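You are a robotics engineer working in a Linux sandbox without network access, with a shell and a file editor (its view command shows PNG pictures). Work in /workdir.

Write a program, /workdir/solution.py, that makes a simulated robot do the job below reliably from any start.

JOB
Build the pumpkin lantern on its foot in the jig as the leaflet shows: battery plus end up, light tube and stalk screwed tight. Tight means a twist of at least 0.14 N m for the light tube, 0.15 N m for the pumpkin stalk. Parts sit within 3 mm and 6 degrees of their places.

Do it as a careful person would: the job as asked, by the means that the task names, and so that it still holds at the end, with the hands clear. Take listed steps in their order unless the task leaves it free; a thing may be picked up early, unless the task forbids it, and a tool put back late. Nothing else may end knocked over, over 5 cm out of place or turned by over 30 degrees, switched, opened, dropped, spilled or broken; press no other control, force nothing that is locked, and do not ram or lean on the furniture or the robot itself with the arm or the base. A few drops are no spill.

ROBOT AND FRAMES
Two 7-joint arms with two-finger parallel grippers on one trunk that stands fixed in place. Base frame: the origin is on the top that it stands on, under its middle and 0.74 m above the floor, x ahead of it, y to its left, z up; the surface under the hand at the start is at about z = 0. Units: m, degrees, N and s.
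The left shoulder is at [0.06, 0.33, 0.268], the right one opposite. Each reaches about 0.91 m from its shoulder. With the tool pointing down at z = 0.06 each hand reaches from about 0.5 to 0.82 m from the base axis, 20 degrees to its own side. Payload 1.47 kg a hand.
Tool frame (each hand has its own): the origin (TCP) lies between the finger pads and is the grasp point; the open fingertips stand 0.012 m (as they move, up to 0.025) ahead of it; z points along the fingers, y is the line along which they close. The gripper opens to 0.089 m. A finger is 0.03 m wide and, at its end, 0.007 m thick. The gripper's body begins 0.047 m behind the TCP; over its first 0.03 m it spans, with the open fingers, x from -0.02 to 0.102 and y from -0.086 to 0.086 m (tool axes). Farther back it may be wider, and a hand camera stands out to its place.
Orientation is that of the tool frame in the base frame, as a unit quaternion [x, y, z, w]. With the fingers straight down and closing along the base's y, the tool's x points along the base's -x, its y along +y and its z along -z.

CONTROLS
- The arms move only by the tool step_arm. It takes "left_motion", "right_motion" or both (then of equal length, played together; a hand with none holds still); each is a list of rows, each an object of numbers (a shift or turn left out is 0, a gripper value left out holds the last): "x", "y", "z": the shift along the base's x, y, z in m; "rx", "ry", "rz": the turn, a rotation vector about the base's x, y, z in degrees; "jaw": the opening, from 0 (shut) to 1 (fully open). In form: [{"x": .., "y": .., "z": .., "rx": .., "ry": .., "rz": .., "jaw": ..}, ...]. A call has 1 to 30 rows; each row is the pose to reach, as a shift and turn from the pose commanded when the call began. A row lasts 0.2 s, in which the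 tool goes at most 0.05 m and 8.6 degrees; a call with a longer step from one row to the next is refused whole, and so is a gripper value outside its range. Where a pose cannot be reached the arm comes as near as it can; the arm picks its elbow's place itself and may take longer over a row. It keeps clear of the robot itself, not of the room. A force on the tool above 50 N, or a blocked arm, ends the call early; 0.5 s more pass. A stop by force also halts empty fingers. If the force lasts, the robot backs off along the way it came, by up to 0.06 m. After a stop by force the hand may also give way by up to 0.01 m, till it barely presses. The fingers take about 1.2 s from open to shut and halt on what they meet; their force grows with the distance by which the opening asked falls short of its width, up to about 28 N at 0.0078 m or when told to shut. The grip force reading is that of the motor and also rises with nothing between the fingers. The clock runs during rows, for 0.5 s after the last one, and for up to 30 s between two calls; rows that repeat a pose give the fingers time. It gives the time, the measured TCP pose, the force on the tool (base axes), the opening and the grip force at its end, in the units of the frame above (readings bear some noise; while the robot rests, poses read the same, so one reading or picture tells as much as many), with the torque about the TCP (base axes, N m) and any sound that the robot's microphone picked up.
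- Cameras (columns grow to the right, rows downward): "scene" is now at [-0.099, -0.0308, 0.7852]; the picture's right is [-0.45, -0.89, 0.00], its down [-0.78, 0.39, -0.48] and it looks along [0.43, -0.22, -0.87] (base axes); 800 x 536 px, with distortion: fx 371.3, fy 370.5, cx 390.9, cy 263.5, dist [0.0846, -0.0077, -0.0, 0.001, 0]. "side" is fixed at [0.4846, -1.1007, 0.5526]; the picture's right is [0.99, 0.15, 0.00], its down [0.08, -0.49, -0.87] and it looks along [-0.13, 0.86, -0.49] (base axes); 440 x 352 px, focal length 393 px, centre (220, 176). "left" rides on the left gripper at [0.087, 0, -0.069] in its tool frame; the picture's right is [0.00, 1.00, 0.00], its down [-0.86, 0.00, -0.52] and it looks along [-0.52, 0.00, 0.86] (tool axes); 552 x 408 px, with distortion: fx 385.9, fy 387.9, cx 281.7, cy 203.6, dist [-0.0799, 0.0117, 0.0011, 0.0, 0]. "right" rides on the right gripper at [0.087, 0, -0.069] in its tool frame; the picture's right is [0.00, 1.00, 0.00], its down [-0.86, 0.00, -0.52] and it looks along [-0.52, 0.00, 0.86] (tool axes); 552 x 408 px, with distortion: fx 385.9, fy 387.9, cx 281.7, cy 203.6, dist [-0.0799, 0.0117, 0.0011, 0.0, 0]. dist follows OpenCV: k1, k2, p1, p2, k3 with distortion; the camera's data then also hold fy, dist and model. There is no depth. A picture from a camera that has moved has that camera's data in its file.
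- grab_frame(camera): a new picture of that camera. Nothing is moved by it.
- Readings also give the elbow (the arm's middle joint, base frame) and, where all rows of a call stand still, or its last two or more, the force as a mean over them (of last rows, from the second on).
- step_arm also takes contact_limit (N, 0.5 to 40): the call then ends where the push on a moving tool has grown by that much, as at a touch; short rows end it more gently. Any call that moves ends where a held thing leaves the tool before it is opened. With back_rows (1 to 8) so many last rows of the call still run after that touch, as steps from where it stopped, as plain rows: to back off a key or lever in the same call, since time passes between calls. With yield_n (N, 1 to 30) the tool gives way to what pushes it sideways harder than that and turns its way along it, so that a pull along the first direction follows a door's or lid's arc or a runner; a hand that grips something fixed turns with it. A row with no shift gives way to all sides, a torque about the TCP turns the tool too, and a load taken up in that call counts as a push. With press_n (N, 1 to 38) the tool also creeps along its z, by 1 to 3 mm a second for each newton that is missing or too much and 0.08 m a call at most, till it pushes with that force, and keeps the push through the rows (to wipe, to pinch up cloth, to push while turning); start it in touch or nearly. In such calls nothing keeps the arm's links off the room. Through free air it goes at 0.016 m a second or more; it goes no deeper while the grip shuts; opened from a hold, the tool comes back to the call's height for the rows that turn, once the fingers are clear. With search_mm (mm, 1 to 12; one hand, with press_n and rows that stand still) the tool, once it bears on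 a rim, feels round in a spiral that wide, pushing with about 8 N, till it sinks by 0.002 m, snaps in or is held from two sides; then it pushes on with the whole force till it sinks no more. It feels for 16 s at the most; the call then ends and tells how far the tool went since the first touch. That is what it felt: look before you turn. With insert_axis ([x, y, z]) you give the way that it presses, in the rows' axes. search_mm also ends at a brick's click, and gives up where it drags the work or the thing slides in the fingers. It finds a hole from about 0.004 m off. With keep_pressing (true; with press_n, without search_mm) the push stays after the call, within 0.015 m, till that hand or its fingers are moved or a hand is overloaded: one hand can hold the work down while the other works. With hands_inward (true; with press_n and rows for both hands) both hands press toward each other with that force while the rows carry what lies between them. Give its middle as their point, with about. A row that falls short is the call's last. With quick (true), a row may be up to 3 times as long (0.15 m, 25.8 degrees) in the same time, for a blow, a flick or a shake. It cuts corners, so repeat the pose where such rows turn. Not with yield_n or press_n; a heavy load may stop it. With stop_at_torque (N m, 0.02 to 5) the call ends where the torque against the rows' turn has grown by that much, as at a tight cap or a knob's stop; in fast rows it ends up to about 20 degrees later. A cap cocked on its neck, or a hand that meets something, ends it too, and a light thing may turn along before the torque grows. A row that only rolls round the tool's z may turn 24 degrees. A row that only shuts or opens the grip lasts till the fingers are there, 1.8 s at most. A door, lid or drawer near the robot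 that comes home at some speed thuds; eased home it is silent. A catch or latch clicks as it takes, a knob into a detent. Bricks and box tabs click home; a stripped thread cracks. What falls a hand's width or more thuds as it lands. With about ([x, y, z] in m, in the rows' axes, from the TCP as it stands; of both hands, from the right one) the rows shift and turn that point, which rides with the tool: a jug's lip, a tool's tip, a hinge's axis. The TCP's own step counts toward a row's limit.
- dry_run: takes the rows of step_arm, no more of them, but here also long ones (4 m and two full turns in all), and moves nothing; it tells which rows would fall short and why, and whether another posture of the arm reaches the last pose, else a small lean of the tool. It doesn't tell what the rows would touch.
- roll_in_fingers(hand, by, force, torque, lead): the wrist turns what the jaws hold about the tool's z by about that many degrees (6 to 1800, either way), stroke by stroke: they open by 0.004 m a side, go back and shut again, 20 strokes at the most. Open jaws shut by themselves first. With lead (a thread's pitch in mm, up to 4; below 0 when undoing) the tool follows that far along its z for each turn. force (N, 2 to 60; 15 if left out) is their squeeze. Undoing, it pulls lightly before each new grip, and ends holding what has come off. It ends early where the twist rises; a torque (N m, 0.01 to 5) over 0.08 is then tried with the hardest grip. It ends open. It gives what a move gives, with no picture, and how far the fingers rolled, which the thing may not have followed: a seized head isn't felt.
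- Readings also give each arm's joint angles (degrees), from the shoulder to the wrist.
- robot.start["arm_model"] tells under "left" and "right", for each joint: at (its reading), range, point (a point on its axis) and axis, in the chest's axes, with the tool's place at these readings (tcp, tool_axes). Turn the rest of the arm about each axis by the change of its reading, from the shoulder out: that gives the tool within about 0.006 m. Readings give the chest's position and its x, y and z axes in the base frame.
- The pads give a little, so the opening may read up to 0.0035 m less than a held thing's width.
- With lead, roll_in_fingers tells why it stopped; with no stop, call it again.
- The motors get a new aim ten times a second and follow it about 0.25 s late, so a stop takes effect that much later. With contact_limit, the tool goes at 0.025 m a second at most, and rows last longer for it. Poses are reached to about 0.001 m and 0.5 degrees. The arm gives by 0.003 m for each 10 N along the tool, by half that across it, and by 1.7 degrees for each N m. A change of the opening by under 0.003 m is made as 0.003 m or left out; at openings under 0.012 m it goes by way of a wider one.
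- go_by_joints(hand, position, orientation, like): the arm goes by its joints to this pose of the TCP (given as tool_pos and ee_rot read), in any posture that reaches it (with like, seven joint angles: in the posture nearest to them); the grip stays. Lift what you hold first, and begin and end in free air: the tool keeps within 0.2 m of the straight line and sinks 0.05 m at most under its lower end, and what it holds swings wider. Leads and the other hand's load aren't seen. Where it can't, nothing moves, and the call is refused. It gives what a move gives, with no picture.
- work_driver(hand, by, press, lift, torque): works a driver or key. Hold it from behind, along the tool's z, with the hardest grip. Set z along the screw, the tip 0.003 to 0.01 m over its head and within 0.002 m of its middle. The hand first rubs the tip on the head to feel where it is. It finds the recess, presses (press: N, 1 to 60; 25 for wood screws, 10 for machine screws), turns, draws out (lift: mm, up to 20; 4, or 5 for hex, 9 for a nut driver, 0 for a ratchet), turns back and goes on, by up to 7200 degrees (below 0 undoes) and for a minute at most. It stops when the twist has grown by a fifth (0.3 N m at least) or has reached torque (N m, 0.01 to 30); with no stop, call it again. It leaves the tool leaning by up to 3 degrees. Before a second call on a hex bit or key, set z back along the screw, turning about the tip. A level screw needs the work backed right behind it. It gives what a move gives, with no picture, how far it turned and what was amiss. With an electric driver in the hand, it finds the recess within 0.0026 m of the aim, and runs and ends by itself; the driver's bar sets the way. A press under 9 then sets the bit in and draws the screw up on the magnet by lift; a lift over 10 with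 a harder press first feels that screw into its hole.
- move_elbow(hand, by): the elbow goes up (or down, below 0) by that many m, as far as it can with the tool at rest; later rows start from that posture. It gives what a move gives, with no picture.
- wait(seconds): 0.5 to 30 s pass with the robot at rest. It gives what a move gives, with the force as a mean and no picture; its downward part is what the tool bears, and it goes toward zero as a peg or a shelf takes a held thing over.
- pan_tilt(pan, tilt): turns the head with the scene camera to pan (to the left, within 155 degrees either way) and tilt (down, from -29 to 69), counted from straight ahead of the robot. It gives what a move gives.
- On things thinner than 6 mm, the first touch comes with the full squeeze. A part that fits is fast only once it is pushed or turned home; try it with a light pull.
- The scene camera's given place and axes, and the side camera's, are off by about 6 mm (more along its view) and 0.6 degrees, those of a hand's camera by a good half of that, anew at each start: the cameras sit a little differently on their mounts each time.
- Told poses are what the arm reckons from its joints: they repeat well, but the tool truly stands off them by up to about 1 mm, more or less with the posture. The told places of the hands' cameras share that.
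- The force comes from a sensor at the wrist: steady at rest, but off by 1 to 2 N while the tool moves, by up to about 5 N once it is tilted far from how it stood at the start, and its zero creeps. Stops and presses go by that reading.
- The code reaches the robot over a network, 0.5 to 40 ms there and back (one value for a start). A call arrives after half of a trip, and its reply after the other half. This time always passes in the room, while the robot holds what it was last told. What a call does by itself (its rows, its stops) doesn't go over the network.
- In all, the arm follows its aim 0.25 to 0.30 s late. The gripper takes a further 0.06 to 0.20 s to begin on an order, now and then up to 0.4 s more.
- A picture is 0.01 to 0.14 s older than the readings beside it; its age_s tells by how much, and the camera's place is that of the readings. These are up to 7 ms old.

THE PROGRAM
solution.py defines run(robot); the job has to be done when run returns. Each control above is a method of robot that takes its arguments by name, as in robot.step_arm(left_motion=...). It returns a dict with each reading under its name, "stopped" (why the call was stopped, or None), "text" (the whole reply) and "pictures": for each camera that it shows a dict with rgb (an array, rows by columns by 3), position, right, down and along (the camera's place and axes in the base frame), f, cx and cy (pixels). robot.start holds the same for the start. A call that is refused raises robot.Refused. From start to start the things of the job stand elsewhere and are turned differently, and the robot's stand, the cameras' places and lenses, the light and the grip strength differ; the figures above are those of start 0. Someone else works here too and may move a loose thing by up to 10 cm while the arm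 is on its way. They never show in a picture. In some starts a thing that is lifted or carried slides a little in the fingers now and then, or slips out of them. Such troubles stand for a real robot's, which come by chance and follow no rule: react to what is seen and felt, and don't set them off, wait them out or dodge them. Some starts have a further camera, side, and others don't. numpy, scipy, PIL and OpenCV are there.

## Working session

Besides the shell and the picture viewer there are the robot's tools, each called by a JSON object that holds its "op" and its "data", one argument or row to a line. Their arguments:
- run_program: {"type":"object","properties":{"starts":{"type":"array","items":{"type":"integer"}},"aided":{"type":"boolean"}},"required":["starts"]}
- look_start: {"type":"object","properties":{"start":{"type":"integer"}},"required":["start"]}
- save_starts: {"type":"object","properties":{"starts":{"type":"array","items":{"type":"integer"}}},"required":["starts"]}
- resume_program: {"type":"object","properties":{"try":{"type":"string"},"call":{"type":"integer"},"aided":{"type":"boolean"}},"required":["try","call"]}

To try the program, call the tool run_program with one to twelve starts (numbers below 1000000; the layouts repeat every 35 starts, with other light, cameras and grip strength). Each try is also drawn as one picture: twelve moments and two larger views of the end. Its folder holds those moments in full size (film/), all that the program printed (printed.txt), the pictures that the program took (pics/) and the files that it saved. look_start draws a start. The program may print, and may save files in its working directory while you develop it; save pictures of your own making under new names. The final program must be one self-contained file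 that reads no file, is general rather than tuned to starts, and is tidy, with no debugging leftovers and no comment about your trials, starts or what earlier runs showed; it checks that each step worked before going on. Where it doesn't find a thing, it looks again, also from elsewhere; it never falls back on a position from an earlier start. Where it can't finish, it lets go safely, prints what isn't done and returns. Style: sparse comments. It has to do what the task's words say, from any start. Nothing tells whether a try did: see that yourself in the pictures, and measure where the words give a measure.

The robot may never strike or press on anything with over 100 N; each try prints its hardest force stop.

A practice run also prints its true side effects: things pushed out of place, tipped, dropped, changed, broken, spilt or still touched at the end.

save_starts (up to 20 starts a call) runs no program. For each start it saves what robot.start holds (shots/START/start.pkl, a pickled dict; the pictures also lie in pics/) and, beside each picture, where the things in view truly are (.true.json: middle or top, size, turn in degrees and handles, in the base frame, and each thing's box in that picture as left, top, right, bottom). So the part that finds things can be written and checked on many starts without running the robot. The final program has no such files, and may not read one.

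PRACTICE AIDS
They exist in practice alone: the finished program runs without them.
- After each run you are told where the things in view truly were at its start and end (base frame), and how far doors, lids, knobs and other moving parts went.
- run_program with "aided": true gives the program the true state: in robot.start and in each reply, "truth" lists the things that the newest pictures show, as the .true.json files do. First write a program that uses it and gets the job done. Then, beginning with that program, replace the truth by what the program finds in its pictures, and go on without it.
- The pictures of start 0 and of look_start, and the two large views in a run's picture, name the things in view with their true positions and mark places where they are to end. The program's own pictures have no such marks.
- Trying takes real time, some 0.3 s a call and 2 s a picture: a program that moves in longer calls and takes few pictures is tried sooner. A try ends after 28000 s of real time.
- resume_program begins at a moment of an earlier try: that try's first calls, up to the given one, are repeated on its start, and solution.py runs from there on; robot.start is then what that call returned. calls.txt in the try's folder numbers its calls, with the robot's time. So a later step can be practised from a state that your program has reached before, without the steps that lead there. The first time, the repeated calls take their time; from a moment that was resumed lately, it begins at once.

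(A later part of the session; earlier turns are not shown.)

```bash
cd /workdir; cut -c1-220 runs/038_start33/log.txt | grep -v "forces\|] grip\|] cal" | awk '/=== add leaf/{p=1} p' | head -120
```

```text
[1658] === add leaf 5
[1670] pick leaf left q0.91 d0.2 a0.3 tilt0 w0.022 True [ 0.2  -0.12  0.  ] [ 3.78 15.  ] | err [ 1.04 -0.91  0.1 ] tilt 0/0
[1680] held leaf left ['l'] q0.79 s0.72 [0.28 0.49 0.83] [-0.51  1.28  0.52] | err [ 1.22 -0.9  -0.99] tilt 2/0
[1682] DROP rim leaf [0.31 0.19 0.19] [ 0. -0.  0.]
[1686] TROUBLE add the leaf slipped out of the left hand | call:1074 < jaw:1219 < drop:2402 < insert:2408 < add:2281
[1688] === add leaf 4
[1695] look_for leaf [0.3  0.18 0.16] 2 [(array([0.32, 0.02, 0.01]), np.float64(0.81))]
[1707] pick leaf left q0.87 d0.4 a0.1 tilt0 w0.032 False [0.32 0.02 0.  ] [ 2.53 15.  ] | err [ 1.04 -0.66 -0.4 ] tilt 172/173
[1730] held leaf left ['r', 'l'] q0.83 s1.00 [-1.82  0.65  0.95] [-0.31 -0.06  1.89] | err [-0.66 -2.09 -0.39] tilt 78/78
[1740] refused right [ 30.  -9.   1. 156. 151.  48. 137.] [ 29.   9.  24. 124.  65.  58.  -6.]
[1746] refused right [ 28.  10.  24. 124.  65.  58.  -6.] [  28.   28.   47.   92.  -22.   69. -149.]
[1751] held leaf right ['r'] q0.56 s1.00 [ 0.09 -0.39  2.05] [ 0.11 -1.23  0.25] | err [ 0.8   0.48 -0.59] tilt 1/1
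[1761] held leaf right ['r', 'l'] q0.78 s0.72 [-0.53 -0.5   2.9 ] [ 0.31 -0.19  0.67] | err [ 1.12  0.87 -1.06] tilt 0/1
[1766] down right [ 0.28 -0.43 -2.29] F [-0.3 -0.9  1.2] M [ 0.17 -0.13 -0.03] 0.022 True []
[1772] yaws [(' leaf', -132.0), (' tube', 108.0), (' foot', -137.0)] -137.1
[1772] review [('crown', 0.96), ('lobe', 1.0), ('lobe', 1.0), ('lobe', 0.97), ('lobe', 0.92), ('lobe', 1.0), ('lobe', 0.85), ('battery', 1.0), ('leaf', 0.94)]
[1772] === add stalk 4
[1794] pick stalk left q0.93 d0.0 a0.0 tilt0 w0.023 True [0.13 0.   0.01] [ 4.92 10.74] | err [ 1.8  -1.66  0.01] tilt 0/0
[1802] DROP hover stalk [0.3  0.19 0.22] [0. 0. 0.]
[1806] TROUBLE add the stalk slipped out of the left hand | call:1074 < jaw:1219 < drop:2402 < hover:2412 < bring:2126 < add:2280
[1808] === add stalk 3
[1816] look_for stalk [0.31 0.19 0.16] 2 [(array([0.96, 0.48, 0.01]), np.float64(0.67)), (array([0.43, 0.07, 0.02]), np.float64(0.93)), (array([-0.33,  0.11,  0.02]), np.float64(0.62)), (array([0.34, 0.23, 0.01]), np.flo
[1828] pick stalk left q0.86 d0.1 a0.0 tilt45 w0.023 False [0.43 0.07 0.02] [10.94 15.  ] | err [ 0.59 -0.29  0.  ] tilt 180/180
[1833] TROUBLE add the left hand closed to 26 mm, not 23 mm | grip:1736 < pick:1783 < fetch:2066 < add:2279
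[1835] === add stalk 3
[1838] look_for stalk [0.43 0.07 0.01] 1 [(array([0.43, 0.07, 0.02]), np.float64(0.88)), (array([0.96, 0.48, 0.01]), np.float64(0.67)), (array([-0.33,  0.11,  0.02]), np.float64(0.62)), (array([0.34, 0.23, 0.01]), np.flo
[1851] pick stalk left q0.76 d1.0 a0.8 tilt45 w0.023 False [0.43 0.07 0.02] [ 9.81 15.  ] | err [-0.19 -1.12 -0.74] tilt 179/180
[1858] TROUBLE add the left hand closed to 26 mm, not 23 mm | grip:1736 < pick:1783 < fetch:2066 < add:2279
[1860] === add stalk 3
[1870] look_for stalk [0.43 0.07 0.01] 2 [(array([0.43, 0.07, 0.02]), np.float64(0.91)), (array([0.96, 0.48, 0.01]), np.float64(0.67)), (array([-0.33,  0.11,  0.02]), np.float64(0.62)), (array([0.34, 0.23, 0.01]), np.flo
[1882] pick stalk left q0.71 d1.2 a0.0 tilt45 w0.023 False [0.43 0.07 0.02] [10.9 15. ] | err [ 0.61 -0.11  0.04] tilt 180/180
[1889] TROUBLE add the left hand closed to 27 mm, not 23 mm | grip:1736 < pick:1783 < fetch:2066 < add:2279
[1892] === add stalk 3
[1899] look_for stalk [0.43 0.07 0.01] 2 [(array([0.43, 0.07, 0.02]), np.float64(0.89)), (array([0.96, 0.48, 0.01]), np.float64(0.67)), (array([-0.33,  0.11,  0.02]), np.float64(0.62)), (array([0.34, 0.23, 0.01]), np.flo
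[1915] pick stalk left q0.72 d0.1 a0.0 tilt45 w0.023 False [0.43 0.07 0.02] [10.87 12.12] | err [ 0.47 -1.38  0.06] tilt 180/180
[1929] held stalk left ['l'] q0.57 s0.90 [ 0.47 -0.74 -0.31] [-2.87  0.01  3.47] | err [ 0.03 -0.86 -1.8 ] tilt 94/94
[1946] held stalk left ['l', 'r'] q0.45 s0.42 [ 0.64 -0.74 -0.61] [-2.22 -1.36  3.93] | err [ 0.11 -0.91 -1.43] tilt 93/94
[1972] pick stalk left q0.89 d0.3 a0.3 tilt4 w0.023 False [0.57 0.35 0.01] [ 2.95 15.  ] | err [ 0.98 -0.5   0.18] tilt 94/92
[1982] held stalk left ['l'] q0.70 s0.92 [1.04 0.64 0.97] [ 0.29 -1.32 -1.83] | err [ 0.92  1.47 -0.93] tilt 29/26
[2009] pick stalk left q0.86 d1.7 a0.0 tilt0 w0.023 True [0.49 0.56 0.01] [13.9 15. ] | err [ 1.49 -0.28  0.14] tilt 0/0
[2018] held stalk left ['l'] q0.62 s0.90 [1.71 1.03 0.82] [-0.38 -0.42 -1.24] | err [ 1.47 -1.02 -1.18] tilt 0/0
[2027] held stalk left ['l', 'r'] q0.82 s0.60 [1.46 1.05 1.04] [-0.25 -0.43 -1.02] | err [ 1.35 -1.03 -1.29] tilt 0/0
[2031] down left [-0.84 -0.07  6.08] F [-0.2 -0.4  0.3] M [ 0.11 -0.04  0.  ] 0.0235 True []
[2096] roll left [  0.06  -1.47 180.97] F [ 0.5 -0.6 -1. ] M [0.08 0.09 0.01] 0.0352 False ['fingers rolled: 1180.0', 'strokes: 7']
[2157] roll left [ -0.64  -1.5  176.77] F [ 0.3 -0.6 -0.7] M [0.08 0.07 0.01] 0.0348 False ['fingers rolled: 890.0', 'strokes: 6']
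[2182] stopped roll_in_fingers the twist at the wrist rose to the torque asked for
[2182] roll left [ -0.14  -1.83 176.57] F [ 0.6 -1.  -0.8] M [0.12 0.12 0.  ] 0.0348 True ['fingers rolled: 114.0', 'strokes: 3']
[2188] tighten 0.05 -88
[2189] tighten 0.05 -88
[2190] tighten 0.14 -89
[2192] tighten 0.17 -89
[2193] tighten 0.18 -90
[2194] tighten 0.16 -90
[2195] tighten 0.19 -91
[2196] tighten 0.15 -91
[2198] tighten 0.18 -92
[2199] tighten 0.2 -92
[2200] tighten 0.21 -93
[2201] tighten 0.2 -93
[2202] tighten 0.21 -94
[2204] tighten 0.22 -94
[2205] tighten 0.22 -95
[2206] tighten 0.22 -96
[2207] tighten 0.23 -96
[2213] proud -0.28792926184917356 True
[2218] yaws [(' leaf', -142.0), (' tube', 107.0), (' foot', -137.0)] -137.3
[2218] review [('leaf', 0.82), ('crown', 0.92), ('lobe', 1.0), ('lobe', 1.0), ('lobe', 0.92), ('lobe', 0.99), ('lobe', 0.94), ('lobe', 0.96), ('battery', 1.0)]
[2220] cpu 434.860016878 wall 8835.50318813324 2576.5267763137817 MB 290
[2220] TROUBLE run None | 
```

```bash
cd /workdir; cut -c1-260 runs/038_start18/log.txt | grep -v "forces\|tighten\|] cal" | awk '/=== add leaf/{p=1} p' | head -70; echo; cut -c1-330 runs/038_start19/log.txt | grep -v "forces\|tighten\|] cal\|] grip" | awk '/=== add stalk/{p=1} p' | head -24
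```

```text
[878] === add leaf 2
[894] pick leaf left q0.82 d0.6 a0.1 tilt20 w0.022 True [0.39 0.1  0.  ] [ 4.36 15.  ] | err [-0.23  0.2   0.9 ] tilt 0/0
[899] grip left 0.0205 28.1
[902] DROP hover leaf [0.33 0.2  0.21] [ 0. -0.  0.]
[906] TROUBLE add the leaf slipped out of the left hand | call:1074 < jaw:1219 < drop:2402 < hover:2412 < bring:2126 < add:2280
[908] === add leaf 1
[911] look_for leaf [0.33 0.18 0.16] 1 [(array([0.33, 0.05, 0.  ]), np.float64(0.92))]
[926] pick leaf left q0.76 d53.3 a179.9 tilt157 w0.022 True [0.33 0.05 0.  ] [-217.83 -231.65] | err [-0.51 -0.1  -0.4 ] tilt 172/172
[929] TROUBLE add no way was found to grip the leaf | pick:1791 < fetch:2066 < add:2279
[929] === add leaf 2
[942] pick leaf left q0.82 d53.1 a180.0 tilt157 w0.022 True [0.33 0.05 0.01] [-217.62 -231.43] | err [-0.82 -0.5  -0.23] tilt 172/172
[954] nudge left [0.33 0.05 0.01] [0.08 0.   0.  ] 24.99999999999999
[967] TROUBLE add no way was found to grip the leaf | pick:1791 < fetch:2066 < add:2279
[968] === add leaf 2
[994] nudge right [0.4  0.06 0.01] [-0.07  0.03  0.  ] 24.99999999999999
[1004] TROUBLE add no way was found to grip the leaf | pick:1791 < fetch:2066 < add:2279
[1005] === add leaf 2
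[1022] pick leaf left q0.74 d0.7 a0.2 tilt0 w0.032 False [0.39 0.07 0.01] [2.56 4.28] | err [-0.34 -0.09 -0.37] tilt 172/173
[1025] TROUBLE add the left hand met something: stopped in row 5 (left hand): the force on the tool changed by as much as was asked; the commanded pose now lies on the row's line, as far along as the tool got | close_in:1729 < pick:1780 < fetch:2066 < add:2279
[1026] === add leaf 2
[1041] pick leaf right q0.70 d1.5 a0.3 tilt0 w0.032 False [0.39 0.07 0.01] [3.5  4.58] | err [-0.66  0.25  0.57] tilt 172/173
[1046] TROUBLE add the right hand met something: stopped in row 6 (right hand): the force on the tool changed by as much as was asked; the commanded pose now lies on the row's line, as far along as the tool got | close_in:1729 < pick:1780 < fetch:2066 < add:22
[1047] === add leaf 2
[1061] pick leaf left q0.84 d0.2 a0.1 tilt0 w0.032 False [0.39 0.07 0.01] [3.48 4.64] | err [-0.34  0.08  0.52] tilt 172/173
[1065] TROUBLE add the left hand met something: stopped in row 5 (left hand): the force on the tool changed by as much as was asked; the commanded pose now lies on the row's line, as far along as the tool got | close_in:1729 < pick:1780 < fetch:2066 < add:2279
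[1066] === add leaf 2
[1080] pick leaf right q0.63 d47.0 a179.9 tilt172 w0.032 False [0.39 0.07 0.  ] [-213.54 -228.39] | err [-0.47 -0.97  2.13] tilt 0/173
[1089] pick leaf right q0.52 d0.5 a0.2 tilt0 w0.022 True [0.39 0.07 0.  ] [4.48 8.54] | err [-0.91 -0.89  1.82] tilt 0/173
[1095] stopped step_arm stopped in row 1 (right hand): the held thing left the tool; the commanded pose is now the measured one
[1095] grip right 0.0 22.0
[1096] TROUBLE add the right hand closed to 0 mm, not 22 mm | grip:1736 < pick:1783 < fetch:2066 < add:2279
[1098] === add leaf 1
[1105] look_for leaf [0.39 0.07 0.01] 1 [(array([0.4 , 0.07, 0.  ]), np.float64(0.71))]
[1121] pick leaf left q0.70 d46.7 a180.0 tilt172 w0.022 True [0.4  0.07 0.01] [-213.87 -228.71] | err [-0.89 -0.65  0.29] tilt 172/173
[1130] pick leaf left q0.64 d0.5 a0.6 tilt0 w0.032 False [0.4  0.07 0.01] [2.5  3.41] | err [-0.43 -0.69  0.37] tilt 172/173
[1134] TROUBLE add the left hand met something: stopped in row 5 (left hand): the force on the tool changed by as much as was asked; the commanded pose now lies on the row's line, as far along as the tool got | close_in:1729 < pick:1780 < fetch:2066 < add:2279
[1135] === add leaf 2
[1150] pick leaf right q0.78 d0.7 a0.3 tilt0 w0.032 False [0.4  0.07 0.  ] [1.77 2.6 ] | err [-0.69 -1.52 -0.4 ] tilt 172/173
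[1153] TROUBLE add the right hand met something: stopped in row 5 (right hand): the force on the tool changed by as much as was asked; the commanded pose now lies on the row's line, as far along as the tool got | close_in:1729 < pick:1780 < fetch:2066 < add:22
[1155] === add leaf 2
[1168] pick leaf left q0.55 d44.2 a180.0 tilt172 w0.032 False [0.4  0.07 0.01] [-211.57 -226.42] | err [-1.14 -0.27  4.11] tilt 0/173
[1177] pick leaf left q0.63 d2.1 a0.2 tilt0 w0.022 True [0.4  0.07 0.  ] [3.59 3.93] | err [-1.63 -0.39  2.1 ] tilt 0/173
[1181] TROUBLE add the left hand met something: stopped in row 5 (left hand): the force on the tool changed by as much as was asked; the commanded pose now lies on the row's line, as far along as the tool got | close_in:1729 < pick:1780 < fetch:2066 < add:2279
[1182] === add leaf 2
[1196] pick leaf left q0.81 d45.8 a180.0 tilt172 w0.022 True [0.4  0.07 0.01] [-214.78 -229.62] | err [-0.63 -0.37  0.26] tilt 172/173
[1207] pick leaf left q0.73 d0.1 a0.2 tilt35 w0.032 False [0.4  0.07 0.01] [2.43 4.31] | err [-0.65 -0.38  0.28] tilt 172/173
[1212] grip left 0.0 22.1
[1214] TROUBLE add the left hand closed to 0 mm, not 32 mm | grip:1736 < pick:1783 < fetch:2066 < add:2279
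[1216] === add leaf 1
[1220] look_for leaf [0.4  0.07 0.01] 1 [(array([0.4 , 0.07, 0.  ]), np.float64(0.85))]
[1241] pick leaf right q0.65 d0.7 a0.3 tilt0 w0.022 True [0.4  0.07 0.  ] [ 4.31 11.61] | err [-0.73 -0.08  1.65] tilt 0/173
[1246] stopped step_arm stopped in row 1 (right hand): the held thing left the tool; the commanded pose is now the measured one
[1246] grip right 0.0 22.4
[1248] TROUBLE add the right hand closed to 0 mm, not 22 mm | grip:1736 < pick:1783 < fetch:2066 < add:2279
[1250] === add leaf 1
[1255] look_for leaf [0.4  0.07 0.01] 1 [(array([0.41, 0.07, 0.  ]), np.float64(0.8))]
[1277] pick leaf right q0.77 d1.0 a0.8 tilt0 w0.032 False [0.41 0.07 0.01] [2.68 4.03] | err [-0.65 -0.45 -0.28] tilt 172/173
[1280] TROUBLE add the right hand met something: stopped in row 5 (right hand): the force on the tool changed by as much as was asked; the commanded pose now lies on the row's line, as far along as the tool got | close_in:1729 < pick:1780 < fetch:2066 < add:22
[1284] cpu 223.606368107 wall 8802.894092559814 1575.5932095050812 MB 298
[1284] TROUBLE run None | 

[1662] === add stalk 3
[1673] pick stalk right q0.88 d0.2 a0.0 tilt0 w0.023 True [ 0.73 -0.37  0.02] [14.43 15.  ] | err [-0.9  -0.32  0.68] tilt 0/0
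[1682] DROP hover stalk [ 0.37 -0.19  0.22] [ 0. -0.  0.]
[1686] TROUBLE add the stalk slipped out of the right hand | call:1074 < jaw:1219 < drop:2402 < hover:2412 < bring:2126 < add:2280
[1687] === add stalk 2
[1690] look_for stalk [ 0.38 -0.19  0.16] 1 [(array([ 0.47, -0.28,  0.01]), np.float64(0.92)), (array([-0.2 ,  0.16,  0.01]), np.float64(0.71)), (array([ 0.98, -0.53,  0.01]), np.float64(0.66))]
[1705] pick stalk right q0.69 d0.3 a0.2 tilt21 w0.023 False [ 0.47 -0.28  0.01] [ 5.99 15.  ] | err [-0.48  0.78  0.89] tilt 94/92
[1715] held stalk right ['r'] q0.66 s0.97 [0.91 0.26 1.05] [ 6.58 -1.42 -4.39] | err [ 0.56  0.1  -0.07] tilt 93/92
[1727] held stalk right ['r', 'l'] q0.75 s0.75 [0.82 0.34 1.21] [ 6.84 -1.68 -4.73] | err [ 0.41  0.28 -0.18] tilt 92/92
[1752] pick stalk right q0.89 d1.2 a1.6 tilt2 w0.023 False [ 0.52 -0.49  0.01] [ 2.83 15.  ] | err [-0.53  0.23  0.01] tilt 92/92
[1764] held stalk right ['r'] q0.69 s0.80 [-1.54 -1.27 -0.36] [-0.15  0.67 -1.05] | err [-0.43 -0.18  0.2 ] tilt 26/27
[1787] TROUBLE add the stalk is not where it was | pick:1753 < fetch:2066 < add:2279
[1787] === add stalk 2
[1799] TROUBLE add the stalk is not where it was | pick:1753 < fetch:2066 < add:2279
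[1799] === add stalk 1
[1808] TROUBLE add the right hand cannot get a close look | inspect:1493 < pick:1750 < fetch:2066 < add:2279
[1808] === add stalk 1
[1808] TROUBLE add the right hand cannot get a close look | inspect:1493 < pick:1750 < fetch:2066 < add:2279
[1808] === add stalk 1
[1808] TROUBLE add the left hand cannot get a close look | inspect:1493 < pick:1750 < fetch:2066 < add:2279
[1808] === add stalk 1
[1808] TROUBLE add the left hand cannot get a close look | inspect:1493 < pick:1750 < fetch:2066 < add:2279
[1808] === add stalk 1
[1808] TROUBLE add the right hand cannot get a close look | inspect:1493 < pick:1750 < fetch:2066 < add:2279
```

```bash
cd /workdir/dev; cat e_parts.py
```

```text
from d_see import *
#<<<


# ---------------------------------------------------------------- the parts

def lathe(profile, n=24, flutes=0.0):
    a = np.linspace(0, 2 * np.pi, n, endpoint=False)
    ring = np.column_stack([np.cos(a), np.sin(a), 0 * a]) * (1 + flutes * np.cos(7 * a))[:, None]
    return np.array([r * ring + z * EZ for z, r in profile]) / 1000


def lobe_lofts():
    """The origin lies midway between the tabs, z runs along them and x points to the belly."""
    table = np.array([[0, 25.6, 8.2, 9.4, 30.0], [0.35, 23.2, 8.5, 8.8, 28.0], [0.62, 18.5, 7.6, 8.7, 23.9],
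                      [0.84, 11.6, 7.6, 6.5, 18.8], [1, 1.1, 4.7, 6.4, 11.6]])
    table = np.vstack([table[:0:-1] * [-1, 1, 1, 1, 1], table])
    u = np.linspace(-1, 1, 19)
    u = (u + np.sin(u * np.pi / 2)) / 2
    middle, outer, inner, half = CubicSpline(table[:, 0], table[:, 1:])(u).T[..., None]
    a = np.linspace(0, 2 * np.pi, 20, endpoint=False)
    x = middle + np.where(np.cos(a) > 0, outer, inner) * np.cos(a)
    body = np.stack([x, half * np.sin(a), 42.6 * u[:, None] + 0 * x], -1)
    tab = np.array([[[i * (4.0 - cut), j * (6.0 - cut), z] for i, j in ((1, -1), (1, 1), (-1, 1), (-1, -1))]
                    for z, cut in ((42.6, 0), (53.8, 0), (56, 1.5))])
    return [body / 1000, tab / 1000, tab[::-1] * [1, 1, -1] / 1000]


def leaf_lofts():
    side = np.array([[10, 3.1], [12.5, 8], [16.2, 12.3], [22.5, 15.8], [28.7, 16.2], [35, 13.8], [43.3, 8.1], [51.7, 0.2]])
    rim = np.vstack([side * [1, -1], side[::-1]])
    return [lathe([(0, 11), (8, 11)]), np.array([np.column_stack([rim, np.full(len(rim), z)]) for z in (0, 2)]) / 1000]


class Kind:
    """Shape and colours of a part. Paint lists (up to this z, colour); downs are its ways of resting."""

    def __init__(self, name, lofts, paint, mark, tint, downs, symmetry, count=1, least=0.45):
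        self.name, self.shape, self.paint, self.symmetry, self.count = name, Shape(lofts), paint, symmetry, count
        self.mark, self.tint, self.least = mark, np.array(tint, np.float32), least
        self.points, self.normals = self.shape.surface(0.004)
        self.hull = self.points[spread(self.points, 0.013)]
        self.centre = self.points.mean(0)
        self.radius = np.linalg.norm(self.points - self.centre, axis=1).max()
        self.probes = spread(self.points, self.radius / 7)
        self.rests = []
        for down in downs:
            R = axes(-np.array(down, float), EY).T
            self.rests.append(frame(-(R @ self.centre) * [1, 1, 0] - (self.shape.vertices @ R[2]).min() * EZ, R))

    def outline(self, pic, T):
        """The outer contour and the near side of the line between two colours."""
        points, normal = self.shape.outline(pic, T)
        if len(self.paint) > 1:
            z = next(top for top, name in self.paint if name)
            out = np.array([heading(a) for a in range(0, 360, 10)])
            out = out[out @ unit(apply(inv(T), pic.pose[:3, 3]) - z * EZ) > 0.25]
            ring = out * self.shape.vertices[0, 0] + z * EZ
            if len(ring):
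                px, across = edge_normals(pic, T, ring, np.cross(EZ, out))
                across *= np.sign(((pic.project(apply(T, ring + 1e-3 * EZ)) - px) * across).sum(1))[:, None]
                points, normal = np.vstack([points, ring[pic.inside(px, 4)]]), np.vstack([normal, across[pic.inside(px, 4)]])
        return points, normal

    def colours(self, points):
        """For each colour, which of these points have it."""
        band = np.searchsorted([top for top, _ in self.paint], points[:, 2])
        return [(name, band == k) for k, (_, name) in enumerate(self.paint) if name]


BATTERY = Kind("battery", [lathe([(0, 7), (33.5, 7), (48.8, 7), (48.9, 2.7), (50.5, 2.7)])],
               [(0.0005, None), (0.0335, "blue"), (0.0475, "gold"), (1, None)], ("blue", 0.002), (0.7, 0, -0.7), [-EZ, EX, EZ], 0, least=0.35)
TUBE = Kind("light tube", [lathe([(0, 16.5), (16, 16.5), (16.1, 16), (97.5, 16), (99.5, 14), (99.6, 3.9), (133, 3.9)])],
            [(0.016, "black"), (0.1, "cream"), (1, None)], ("cream", 0.008), (0, 0, 0), [EX, -EZ], 0)
LOBE = Kind("lobe", lobe_lofts(), [(1, "orange")], ("orange", 0.008), (1, -1.3, 0), [(1, 0, 0.19), (-0.6, 0.8, 0), -EX], 360, 6)
CROWN = Kind("crown", [lathe([(0, 43.6), (8, 43.6), (14.4, 38.6), (14.5, 13), (24.4, 13)], 40)],
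             [(1, "green")], ("green", 0.012), (-0.6, 1.2, -0.6), [-EZ, EZ, (0.36, 0, 1)], 0)
LEAF = Kind("leaf", leaf_lofts(), [(1, "lime")], ("lime", 0.005), (0, 1, -1.3), [-EZ, (0.147, 0, 1)], 360)
STALK = Kind("stalk", [lathe([(0, 13.5), (3, 13.5), (8, 12.2), (16, 11.25), (24, 11), (32, 11.4)], 28, 0.065)],
             [(1, "brown")], ("brown", 0.006), (1, 0, -1), [-EZ, (1, 0, 0.07), EZ], 360 / 7, least=0.6)
KINDS = (LOBE, CROWN, LEAF, TUBE, STALK, BATTERY)
SOCKET = Shape([lathe([(18, 10), (32, 10)])])


class Thing:
    """A part at a pose, which is in the tool frame while a hand holds it."""

    def __init__(self, kind, pose, quality=0.0):
        self.kind, self.pose, self.quality = kind, pose, quality
        self.shown, self.placed, self.grasp, self.misses, self.pushed = 0.0, False, None, 0, []

    def centre(self):
        return apply(self.pose, self.kind.centre)


def soft(pic, name):
    if ("soft", name) not in pic.cache:
        pic.cache["soft", name] = cv2.GaussianBlur(colour(pic, name), (0, 0), 1.0)
    return pic.cache["soft", name]


def unexplained(pic, kind):
    """The mask of this kind's colour, without the robot, the leaflet and the assembled parts of that kind."""
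    return colour(pic, kind.mark[0]) * (pic.fixed | pic.parts.get(kind.name, 0) == 0)


def contrast(pic, kind):
    """The picture with one more channel in which this kind stands out."""
    if kind not in pic.cache:
        f = light(pic)
        pic.cache[kind] = np.dstack([f ** 0.6, 3 * (f @ kind.tint) / (f.sum(2) + 0.25)])
    return pic.cache[kind]


def cover_depth(pic, kind):
    """The picture's depth together with look-alikes, and the racks and lobes behind which a smaller part may lie."""
    if ("cover", kind) not in pic.cache:
        depth = np.where(pic.parts.get(kind.name, 0), np.float32(0), pic.depth)
        for name, height in [("orange", 0.04)] * (kind is not LOBE) + [("wood", 0.02)] * (kind not in (LOBE, BATTERY)):
            y, x = np.nonzero(cv2.morphologyEx(colour(pic, name), cv2.MORPH_OPEN, np.ones((7, 7), np.uint8)))
            if len(x):
                far = np.linalg.norm(pic.on_plane(np.column_stack([x, y]), height) - pic.pose[:3, 3], axis=1)
                depth[y, x] = np.minimum(depth[y, x], far)
        pic.cache["cover", kind] = depth
    return pic.cache["cover", kind]


def agreement(kind, pics, poses):
    """For many poses: the share of the near side that is in view, the share of that in the right colour, and its area."""
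    poses = np.asarray(poses)
    points, normals = kind.points[kind.probes], kind.normals[kind.probes]
    right, seen, near, area = np.zeros((4, len(poses)))
    for pic in pics:
        T = (inv(pic.pose) @ poses).transpose(0, 2, 1)
        local = points @ T[:, :3, :3] + T[:, 3:, :3]
        px = pic.lens(local)
        facing = np.maximum(-((normals @ T[:, :3, :3]) * unit(local)).sum(2), 0)
        clear = pic.inside(px) & (sample(cover_depth(pic, kind), px) > np.linalg.norm(local, axis=2)) & (local[..., 2] > 0.02)
        area += (facing * clear).mean(1) / len(pics)
        for name, which in kind.colours(points):
            weight = np.minimum(3 * facing[:, which], 1) / np.sqrt(which.sum())
            right += (weight * clear[:, which] * sample(soft(pic, name), px[:, which])).sum(1)
            seen += (weight * clear[:, which]).sum(1)
            near += weight.sum(1)
    return seen / (near + 1e-6), right / (seen + 1e-6), area


def likeness(kind, pics, poses):
    seen, right, _ = agreement(kind, pics, poses)
    return seen * right + 0.6 * (1 - seen)


def support(kind, pics, poses):
    """Unlike the likeness, this grows with the area that a pose explains."""
    _, right, area = agreement(kind, pics, poses)
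    return 3 * area * (2 * right - 1)


def moved(T, about, d):
    """The pose after a small motion d that is given in the frame about."""
    return about @ twist(d) @ inv(about) @ T


def shaken(kind, pics, T, about, sigma, rng, rounds=4, judge=likeness):
    """The pose near T whose colours agree best, by a narrowing random search."""
    mean, sigma = np.zeros(6), np.asarray(sigma, float)
    width = sigma
    for _ in range(rounds):
        d = mean + rng.normal(size=(250, 6)) * width
        steps = np.tile(np.eye(4), (len(d), 1, 1))
        steps[:, :3, :3], steps[:, :3, 3] = Rotation.from_rotvec(d[:, 3:]).as_matrix(), d[:, :3]
        score = judge(kind, pics, about @ steps @ inv(about) @ T) - 0.003 * ((d / sigma) ** 2).sum(1)
        best = d[np.argsort(-score)[:20]]
        mean, width = best.mean(0), best.std(0) + 0.05 * sigma
    return moved(T, about, mean)


def fit(kind, pics, T, about, sigma, reaches=(8, 5, 3, 2, 1.5)):
    """Lays the outline on the pictures' edges; sigma is the freedom in the frame about. Gives a Thing.

    The pose is that of the first picture's hand; the other hand may see it a little shifted."""
    total, start, sigma = np.zeros(9), T, np.r_[sigma, [0.001] * 3]

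    def poses(d):
        pose = moved(start, about, d[:6])
        return {pic: pose if pic.hand == pics[0].hand else shifted(pose, d[6:]) for pic in pics}

    for reach in reaches:
        seen, count = [], 0
        for pic, T in poses(total).items():
            points, normal = kind.outline(pic, T)
            if not len(points):
                continue
            px = pic.project(apply(T, points))
            clear = sample(cover_depth(pic, kind), px + normal) > np.linalg.norm(apply(T, points) - pic.pose[:3, 3], axis=1) + 0.002
            offset, strength = find_edges(contrast(pic, kind), px, normal, reach)
            good = strength > 0.04
            for name, which in kind.colours(points):
                if len(kind.paint) == 1:
                    rough, fall = find_edges(soft(pic, name), px[which], normal[which], reach + 1.5)
                    good[which] &= fall > 0.15
                    offset[which] = rough if reach > 3 else offset[which]
            count += clear.sum()
            seen.append((pic, *[v[good & clear] for v in (points, normal, px + offset[:, None] * normal)]))
        if sum(len(s[1]) for s in seen) < 8:
            return Thing(kind, start)

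        def residuals(x):
            pose = poses(total + x)
            return np.concatenate([((pic.project(apply(pose[pic], points)) - at) * normal).sum(1) for pic, points, normal, at in seen])

        x, left = solve(residuals, sigma, total, max(0.4, reach / 3))
        total = total + x
    T = moved(start, about, total[:6])
    shown, right, _ = agreement(kind, pics, [T])
    thing = Thing(kind, T, np.exp(-(left / 1.2) ** 2).sum() / count * min(1, right[0] / 0.8))
    thing.shown = shown[0]
    return thing


def freedom(kind, T, views):
    """How far a part at rest may differ from the pose T, in the base's axes."""
    askew = min(abs(angle(T[:3, 2], EZ) - angle(rest[:3, 2], EZ)) for rest in kind.rests) > 3
    spin = 0.3 if kind.symmetry or askew or abs(T[2, 2]) < 0.9 else 1e-4
    lean = (0.12 if views > 1 else 0.03) if kind is LOBE or askew else 0.01 if abs(T[2, 2]) < 0.9 else 0.002
    return np.array([0.01, 0.01, 0.008 if views > 1 else 0.002, lean, lean, spin])


def refit(kind, pics, T):
    thing = fit(kind, pics, T, frame(apply(T, kind.centre)), freedom(kind, T, len(pics)))
    sunk = -apply(thing.pose, kind.shape.vertices)[:, 2].min()
    thing.pose = shifted(thing.pose, np.clip(sunk, 0, 0.002) * EZ)
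    return thing


def locate(kind, pics, pixel, rng, credit, aloft):
    """The pose that best explains the patch at this pixel of the first picture: a resting one, or one aloft if allowed."""
    ticks = np.linspace(-0.45, 0.45, 5) * kind.radius
    shifts = np.stack(np.meshgrid(ticks, ticks, [0]), -1).reshape(-1, 3)
    guesses = []
    for order, rest in enumerate(kind.rests):
        period = kind.symmetry if abs(rest[2, 2]) > 0.99 else 360
        for lift in (0, 0.018) if len(pics) > 1 or kind is LOBE else (0,):
            spot = pics[0].on_plane([pixel], apply(rest, kind.centre)[2] + lift)[0]
            poses = np.array([[flat(*spot[:2], yaw, lift) @ rest] * len(shifts) for yaw in np.arange(0, period + 0.1, 15)])
            poses[..., :3, 3] += shifts
            poses = poses.reshape(-1, 4, 4)
            weight = 3 if len(pics) == 1 else 1
            odds = 0.04 * order * weight + 3 * lift * (weight - 1)
            score = likeness(kind, pics, poses) - odds / 3 - lift
            best = poses[score.argmax()]
            guesses.append((score.max(), odds, best))
            long = 0 if kind is LEAF else 2
            opposed = poses[:, :3, long] @ best[:3, long] < -0.7
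            if opposed.any():
                guesses.append((score[opposed].max(), odds, poses[opposed][score[opposed].argmax()]))
    guesses.sort(key=lambda g: -g[0])
    found = [(-1, Thing(kind, guesses[0][2]))]
    for score, odds, T in guesses[:6]:
        best = max(f[0] for f in found)
        if score > max(0.5, guesses[0][0] - (0.15 if best > 0.7 else 0.3)) and best < 0.88:
            about, sigma = frame(apply(T, kind.centre)), freedom(kind, T, len(pics))
            T = shaken(kind, pics, T, about, np.minimum(sigma, [kind.radius / 8] * 3 + [0.12] * 3), rng, 3)
            thing = refit(kind, pics, T)
            found.append((credit(thing) - odds, thing))
    if aloft and len(pics) > 1 and max(f[0] for f in found) < 0.62:
        thing = locate_aloft(kind, pics, pixel, rng)
        if thing.quality > 0.5:
            found.append((credit(thing) - 0.08, thing))
    return max(found, key=lambda f: f[0])[1]


def locate_aloft(kind, pics, pixel, rng):
    """The same at any height and in any attitude, from two pictures."""
    def size(pic):
        return kind.radius * pic.focal[0] / np.linalg.norm(spot + 0.04 * EZ - pic.pose[:3, 3])

    spot = pics[0].on_plane([pixel], 0)[0]
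    patch = np.argwhere(unexplained(pics[0], kind))[:, ::-1]
    for _ in range(3):
        pixel = np.vstack([pixel, patch[np.linalg.norm(patch - pixel, axis=1) < size(pics[0])]]).mean(0)
    ray = np.vstack([pics[0].on_plane([pixel], z) for z in np.arange(0.005, 0.18, 0.003)])
    blurred, px = cv2.GaussianBlur(unexplained(pics[1], kind), (0, 0), 0.3 * size(pics[1])), pics[1].project(ray)
    match = sample(blurred, px) * pics[1].inside(px)
    if match.max() < 0.1:
        return Thing(kind, frame(spot))
    painted = kind.points[dict(kind.colours(kind.points))[kind.mark[0]]].mean(0)
    poses = np.array([frame(ray[match.argmax()] - R @ painted, R) for R in Rotation.random(1500, rng).as_matrix()])
    score, sigma, found = support(kind, pics, poses), np.repeat([kind.radius / 6, 0.25], 3), []
    for _ in range(6):
        T = poses[score.argmax()]
        score[(poses[:, :3, 2] @ T[:3, 2] > 0.85) & ((poses[:, :3, 0] @ T[:3, 0] > 0.8) | (kind.symmetry < 360))] = -9
        T = shaken(kind, pics, T, frame(apply(T, kind.centre)), sigma, rng, 5, support)
        found.append(fit(kind, pics, T, frame(apply(T, kind.centre)), sigma))
    return max(found, key=lambda t: t.quality + 0.1 * t.shown)
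```

```bash
cd /workdir/dev; cat f_rig.py; sed -n 270,305p h_hands.py; cat off.py; cat dbg_tail.py
```

```text
from e_parts import *
#<<<


# ---------------------------------------------------------------- the robot

class Trouble(Exception):
    """A step did not work."""


class Rig:
    """Moves the arms clear of the room and takes pictures."""

    def __init__(self, robot):
        self.robot, self.state = robot, dict(robot.start)
        chest = np.array(self.state["chest position"])
        self.arms = {h: Arm(self.state["arm_model"][h], chest) for h in HANDS}
        self.camera = {h: inv(self.tool(h)) @ Picture(self.state["pictures"][h]).told for h in HANDS}
        self.mount = {h: np.eye(4) for h in HANDS}
        self.tones = {}
        self.solids = {"mast": mast_points()}
        self.walls = [(EX, -0.3)]
        self.things, self.held, self.lost = [], {h: None for h in HANDS}, None
        self.floor = 0.15
        self.rng = np.random.default_rng(0)

    def call(self, name, **arguments):
        reply = getattr(self.robot, name)(**arguments)
        self.state.update(reply)
        NOW[0] = self.state["t"]  # DBG
        self.trace(name, arguments, reply)  # DBG
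        if reply["stopped"] and "contact_limit" not in arguments: log("stopped", name, reply["stopped"])  # DBG
        if "sound" in reply["text"]: log("sound", [l for l in reply["text"].split("\n") if "sound" in l])  # DBG
        for hand, thing in self.held.items():
            if thing and self.width(hand) < thing.grasp.width / 2:
                self.held[hand], self.lost = None, (thing.kind, apply(self.tool(hand), thing.centre()))
                raise Trouble(f"the {thing.kind.name} slipped out of the {hand} hand")
        return reply

    def attempt(self, step, *arguments):
        """Runs one step and tells whether it worked."""
        try:
            step(*arguments)
            return True
        except Exception as why:
            print(f"{step.__name__}: {why}")
            self.snapshot(step, why)  # DBG
            return False

    def tool(self, hand):
        return frame(self.state[hand + "_tool_pos"], Rotation.from_quat(self.state[hand + "_ee_rot"]).as_matrix())

    def joints(self, hand):
        return np.radians(self.state[hand + "_joint angles"])

    def width(self, hand):
        return self.state[hand + "_grip_width"]

    def force(self, hand):
        return np.array(self.state[hand + "_ft_force"])

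    def balls(self, q, hand):
        arm = self.arms[hand]
        return np.column_stack([arm.spheres(arm.links(q[None]))[0], arm.radii])

    def develop(self, data, camera):
        pic = Picture(data)
        if camera in HANDS:
            pic.hand, pic.tool, pic.pose = camera, pic.told @ inv(self.camera[camera]), pic.told @ self.mount[camera]
        globe = unit(box_points([-1, -1, -1], [1, 1, 1], 0.7))
        for hand in HANDS:
            boxes = hand_boxes(self.width(hand))
            block_boxes(pic, self.tool(hand), boxes[:6] if hand == camera else boxes)
            for *centre, radius in self.balls(self.joints(hand), hand):
                block(pic, centre + 1.1 * radius * globe)
        mast = self.solids["mast"]
        for lo, hi in ((0, 0.08), (0.08, 0.116), (0.116, 0.3), (0.25, 0.6)):
            block(pic, mast[(mast[:, 2] > lo) & (mast[:, 2] < hi)])
        tone = table_tone(pic)
        tones = self.tones.setdefault(camera, [])
        if tone is not None:
            tones.append(tone)
        usual = np.median(tones, 0) if tones else np.full(3, 125.0)
        pic.tone = usual / usual[1] * (usual if tone is None else tone)[1]
        return pic

    def picture(self, camera):
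        for _ in range(3 * (camera in HANDS)):
            before = self.tool(camera)
            self.call("wait", seconds=0.5)
            if gap(before, self.tool(camera))[0] < 0.0025:
                break
        reply = self.robot.grab_frame(camera=camera)
        self.truth = reply.get("truth")  # DBG
        return self.develop(reply["pictures"][camera], camera)

    def space(self, hand, width=None, load="held", skip=(), other=None, **margins):
        """The obstacles for one arm; other is a planned (joints, tool pose, opening) of the second arm."""
        second = OTHER[hand]
        q, tool, opening = other or (self.joints(second), self.tool(second), self.width(second))
        points = [apply(tool, hand_points(opening))] + [p for name, p in self.solids.items() if name not in skip]
        points += [apply(t.pose, t.kind.points) for t in self.things if t not in skip]
        theirs, mine = self.held[second], self.held[hand]
        if theirs and "held" not in skip:
            points.append(apply(tool @ theirs.pose, theirs.kind.points))
        if isinstance(load, str):
            load = apply(mine.pose, mine.kind.hull) if mine else None
        margins.setdefault("floor", self.floor)
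        return Space(self.arms[hand], np.vstack(points), self.balls(q, second), self.walls,
                     self.width(hand) if width is None else width, load, **margins)

    def ranked(self, hand, goals, space, costs=0.0):
        """Clear postures for these tool poses, best first, as (cost, index of the goal, joints)."""
        goals = np.asarray(goals)
        costs = np.zeros(len(goals)) + costs
        free = np.flatnonzero(space.hand_slack(goals) >= 0)
        if not len(free):
            return []
        arm = self.arms[hand]
        q, index = arm.postures(goals[free])
        if not len(q):
            return []
        index, slack = free[index], space.slack(q)
        cost = costs[index] + arm.strain(q) + 0.25 * np.abs(q - self.joints(hand)).max(1)
        return [(cost[k], index[k], q[k]) for k in np.argsort(cost) if slack[k] >= 0]

    def travel(self, hand, goal, q, space=None):
        """Goes by a planned way to this pose and posture; False if there is none."""
        space = space or self.space(hand)
        for attempt in range(3):
            path = space.route(self.joints(hand), q, self.rng, plain=not attempt)
            if path is None:
                return False
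            if self.follow(hand, path, goal):
                return True
        return False

    def follow(self, hand, path, goal):
        """Goes through these postures, halving each stretch that bends too much or is refused; False if one is missed."""
        while path:
            here = self.joints(hand)
            tools = self.arms[hand].tool(np.linspace(here, path[0], 11))
            points, T = tools[:, :3, 3], tools[-1] if len(path) > 1 else goal
            if (np.linalg.norm(points - np.linspace(points[0], points[-1], 11), axis=1).max() > 0.12
                    or min(points[0, 2], points[-1, 2]) - points[:, 2].min() > 0.03):
                path.insert(0, (here + path[0]) / 2)
                continue
            try:
                reply = self.call("go_by_joints", hand=hand, position=T[:3, 3].tolist(), like=np.degrees(path[0]).tolist(),
                                  orientation=Rotation.from_matrix(T[:3, :3]).as_quat().tolist())
            except self.robot.Refused:
                log("refused", hand, np.degrees(here).round(), np.degrees(path[0]).round())  # DBG
                if np.abs(path[0] - here).max() < 0.25:
                    return False
                path.insert(0, (here + path[0]) / 2)
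                continue
            if np.abs(self.joints(hand) - path[0]).max() > 0.5: log("posture", np.degrees(self.joints(hand)).round(), np.degrees(path[0]).round())  # DBG
            if reply["stopped"]:
                raise Trouble(f"the {hand} arm stopped on its way: {reply['stopped']}")
            if np.abs(self.joints(hand) - path.pop(0)).max() > 0.45:
                return False
        return True

    def go(self, hand, goals, costs=0.0, space=None):
        """Goes to the best of these poses that can be reached; gives its index or None."""
        space = space or self.space(hand)
        for _, index, q in self.ranked(hand, goals, space, costs)[:4]:
            if self.travel(hand, goals[index], q, space):
                return index
        return None

    def line(self, hand, goal, step=0.02, **options):
        """Moves the tool straight to a pose."""
        here = self.tool(hand)
        distance, degrees = gap(here, goal)
        n = int(np.clip(np.ceil(max(distance / step, degrees / 6)), 1, 30))
        whole = np.r_[goal[:3, 3] - here[:3, 3], np.degrees(rotvec(goal[:3, :3] @ here[:3, :3].T))]
        rows = [dict(zip(("x", "y", "z", "rx", "ry", "rz"), (whole * (k + 1) / n).tolist())) for k in range(n)]
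        return self.call("step_arm", **{hand + "_motion": rows}, **options)

    def jaw(self, hand, width):
        self.call("step_arm", **{hand + "_motion": [{"jaw": float(np.clip(width / OPEN, 0, 1))}]})
        return self.width(hand)

    def view_pose(self, hand, target, distance, azimuth, slant):
        """The tool pose from which the camera looks at a point along this azimuth, so many degrees off the plumb."""
        R = turn(np.cross(EZ, heading(azimuth)), -slant) @ axes(-EZ, np.cross(EZ, heading(azimuth)))
        return frame(target - distance * R[:, 2], R) @ inv(self.camera[hand])
        wanted = planned @ inv(grasp.pose)
        if thing.kind is LOBE:
            turns = [np.eye(4), frame(R=turn(EX, 180))]
        elif thing.kind is LEAF:
            turns = [np.eye(4)]
        else:
            turns = [flat(0, 0, bearing(thing.pose[:3, :3].T @ wanted[:3, 0]))]
        same = min((thing.pose @ T for T in turns), key=lambda T: gap(T, wanted)[1])
        if thing.kind is not STALK:
            thing.pose = same
        return same @ grasp.pose

    def measure(self, pics, holder):
        """The part that the holder has, as the pictures show it. It may have slid and swung between the pads."""
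        thing, tool = self.held[holder], self.tool(holder)
        kind, pads = thing.kind, backed(tool, 0.008 - finger_reach(thing.grasp.width))
        for pic in pics:
            self.screen(pic, thing)
        sigma = np.array([0.004, 0.0012, 0.004, 0.02, 0.12, 0.15 if kind in (LEAF, STALK) else 0.03])
        sigma += 0 if pics[0].hand == holder else np.repeat([0.001, 0.01], 3)
        seen = fit(kind, pics, tool @ thing.pose, pads, sigma)
        if seen.quality < 0.75:
            guess = tool @ thing.pose
            if not thing.grasp.final:
                sigma[3] = 0.12
                seen = max(seen, fit(kind, pics, guess, pads, sigma), key=lambda t: t.quality)
            if len(pics) > 1:
                slides = np.stack(np.meshgrid(np.linspace(-0.012, 0.012, 7), 0, np.linspace(-0.012, 0.02, 9), 0,
                                              np.radians(np.arange(-84, 85, 6)), 0), -1).reshape(-1, 6)
                poses = np.array([moved(guess, pads, d) for d in slides])
                guess = poses[np.argmax(likeness(kind, pics, poses) - 0.002 * np.linalg.norm(slides / sigma, axis=1))]
            guess = shaken(kind, pics, guess, pads, sigma * [0.5, 0.5, 0.5, 0.5, 0.5, 1], self.rng)
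            other = fit(kind, pics, guess, pads, sigma)
            seen = other if other.quality > seen.quality + 0.03 else seen
        d = inv(pads) @ seen.pose @ inv(tool @ thing.pose) @ pads  # DBG
        LOG.append(("held", self.state["t"], kind, [bare(p) for p in pics], seen.pose, pads, tool @ thing.pose, sigma))  # DBG
import sys; sys.path.insert(0,'/workdir/dev')
import os; os.chdir('/tmp')
import pickle,glob,re
from i_job import *
import a_geom
from mont import mont
OBJ={('k',k.name):k for k in KINDS}; OBJ.update({('g',k.name,i):g for k in KINDS for i,g in enumerate(GRASPS[k])})
def rich(o,seen):
    if isinstance(o,tuple):
        if o[0]=='OBJ': return OBJ.get(o[1])
        if o[0]=='tuple': return tuple(rich(v,seen) for v in o[1])
        if o[1] not in seen:
            c={'Thing':Thing,'Picture':Picture}[o[0]]; x=seen[o[1]]=c.__new__(c); x.__dict__.update(rich(o[2],seen))
            if c is Picture: x.cache={}; x.__dict__.setdefault('parts',{}); x.__dict__.setdefault('fixed',x.hidden)
            else: x.__dict__.setdefault('pushed',[])
        return seen[o[1]]
    if isinstance(o,dict): return {k:rich(v,seen) for k,v in o.items()}
    if isinstance(o,list): return [rich(v,seen) for v in o]
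    return o
class R: Refused=KeyError
def offline(run,snap=None):
    fs=sorted(glob.glob(f'/workdir/runs/{run}/snap_*.pkl'))
    f=f'/workdir/runs/{run}/end.pkl' if snap=='end' else fs[0] if snap is None else min(fs,key=lambda f:abs(int(f[-8:-4])-snap))
    d=rich(pickle.load(open(f,'rb')),{})
    r=R(); r.start=dict(d['state']); r.start['pictures']=pickle.load(open('/workdir/shots/0/start.pkl','rb'))['pictures']
    Job.versus=lambda s,t:''; Job.snapshot=lambda *a:None
    j=Job(r); j.__dict__.update(d); return j
def draw(kind,pic,T,size=330):
    pts,n=kind.outline(pic,T); px=pic.project(apply(T,pts)) if len(pts) else pic.size[None]/2
    w=int(min(np.ptp(px,axis=0).max()/2+22,260)); c=(px.min(0)/2+px.max(0)/2).astype(int)-w; s=size/(2*w)
    im=(255*(pic.rgb/255.)**0.7).astype(np.uint8); cv2.drawContours(im,cv2.findContours(pic.hidden,cv2.RETR_LIST,cv2.CHAIN_APPROX_NONE)[0],-1,(160,0,160))
    im=cv2.warpAffine(im,np.array([[s,0,(0.5-c[0])*s-.5],[0,s,(0.5-c[1])*s-.5]]),(size,size),flags=cv2.INTER_CUBIC)
    for q in (px-c+.5)*s-.5: cv2.circle(im,tuple(np.round(q).astype(int)),0,(0,255,255))
    return im
def fits(j,n=4):
    ims=[];lab=[]
    for tag,t,kind,pics,T,*_ in j.LOG[-n:]:
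        for p in pics: ims.append(draw(kind,p,T)); lab.append(f'{tag} {t:.0f} {p.hand}')
    mont(ims,4,labels=lab)
def runpic(j,run,n,width=0.0):
    import json
    f=glob.glob(f'/workdir/runs/{run}/pics/{n:03d}_*.png')[0]; d=json.load(open(f[:-3]+'json')); d['rgb']=cv2.imread(f)[...,::-1]; h=f[:-4].split('_')[-1]
    p=Picture(d); p.hand=h; p.tool=p.told@inv(j.camera[h]); p.pose=p.told@j.mount[h]; block_boxes(p,p.tool,hand_boxes(width)[:6])
    t=table_tone(p); u=np.median(j.tones[h],0); p.tone=u/u[1]*(u if t is None else t)[1]; return p
def runpics(run,t0,t1):
    ts={int(l.split()[0]):float(l.split()[1]) for l in open(f'/workdir/runs/{run}/calls.txt') if l[0].isdigit()}
    ns=sorted(int(os.path.basename(f).split('_')[0]) for f in glob.glob(f'/workdir/runs/{run}/pics/*.png'))
    return [n for n in ns if t0<=ts.get(n,-1)<=t1]
if __name__=='__main__':
    j=offline(sys.argv[1],int(sys.argv[2]) if len(sys.argv)>2 else None); fits(j,int(sys.argv[3]) if len(sys.argv)>3 else 4)
    for t in j.things: print(t.kind.name,t.centre(),f'q{t.quality:.2f} s{t.shown:.2f}',t.placed,t.misses)
import pickle, traceback, time, copy
OBJ = {('k', k.name): k for k in KINDS}; OBJ.update({('g', k.name, i): g for k in KINDS for i, g in enumerate(GRASPS[k])}); IDS = {id(v): k for k, v in OBJ.items()}
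def plain(o):
    if id(o) in IDS: return ('OBJ', IDS[id(o)])
    if isinstance(o, (Thing, Picture)): return (type(o).__name__, id(o), {k: plain(v) for k, v in o.__dict__.items() if k != 'cache'})
    if isinstance(o, dict): return {k: plain(v) for k, v in o.items()}
    if isinstance(o, list): return [plain(v) for v in o]
    if isinstance(o, tuple): return ('tuple', [plain(v) for v in o])
    return o
def snapshot(job, step, why, quiet=False):
    if not quiet: log('TROUBLE', step.__name__, why, '|', ' < '.join(f'{f.name}:{f.lineno}' for f in traceback.extract_tb(why.__traceback__)[:0:-1]) if why else '')
    d = {k: v for k, v in job.__dict__.items() if k not in ('robot', 'cells', 'arms', 'state', 'drops', 'follow')}
    d['state'] = {k: v for k, v in job.state.items() if k != 'pictures'}
    d['LOG'] = [] if quiet else list(LOG)[-6:]
    pickle.dump(plain(d), open(f'step_{NOW[0]:04.0f}.pkl' if quiet else f'snap_{NOW[0]:04.0f}.pkl' if why else 'end.pkl', 'wb'))
Job.snapshot = snapshot
def run(robot):
    t0 = time.time(); job = Job(robot); job.build()
    log('cpu', time.process_time(), 'wall', t0 % 1e4, time.time() - t0, 'MB', resource.getrusage(0).ru_maxrss // 1024); snapshot(job, run, None)

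def versus(job, seen):
    V = seen.kind.shape.vertices; c = apply(seen.pose, (V.min(0) + V.max(0)) / 2)
    ts = [t for t in getattr(job, 'truth', None) or [] if seen.kind.name in t['name']]
    if not ts: return ''
    t = min(ts, key=lambda t: np.linalg.norm(c - t['centre']))
    return f"| err {(c - t['centre']) * 1000} tilt {angle(seen.pose[:3, 2], EZ):.0f}/{t['tilt']}"
Job.versus = versus

PRESS = ['']
def trace(job, name, arguments, reply):
    press = ''.join(l for l in reply['text'].split('\n') if 'hardest press' in l)
    if name != 'wait':
        print(f"{NOW[0]:.1f}", name, arguments.get('hand', ''), *[np.degrees(job.joints(h)).round().astype(int).tolist() for h in HANDS], np.round(arguments.get('like', [])).astype(int).tolist(), file=open('moves.txt', 'a'))
    if press != PRESS[0]: PRESS[0] = press; log('PRESS', name, press)
Job.trace = trace
def rich(o, seen):
    if isinstance(o, tuple):
        if o[0] == 'OBJ': return OBJ.get(o[1])
        if o[0] == 'tuple': return tuple(rich(v, seen) for v in o[1])
        if o[1] not in seen:
            c = {'Thing': Thing, 'Picture': Picture}[o[0]]; x = seen[o[1]] = c.__new__(c); x.__dict__.update(rich(o[2], seen))
            if c is Picture: x.cache = {}
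        return seen[o[1]]
    if isinstance(o, dict): return {k: rich(v, seen) for k, v in o.items()}
    if isinstance(o, list): return [rich(v, seen) for v in o]
    return o
def resumed(robot, snap):
    d = rich(pickle.load(open('/workdir/runs/' + snap, 'rb')), {}); d.pop('LOG'); st = d.pop('state'); st.update(robot.start)
    st['pictures'] = {h: robot.grab_frame(camera=h)['pictures'][h] for h in HANDS}
    class W:
        start = st
        def __getattr__(s, k): return getattr(robot, k)
    job = Job(W()); job.__dict__.update(d); return job
def finish(job):
    job.ready = True; job.build(); snapshot(job, run, None)
```

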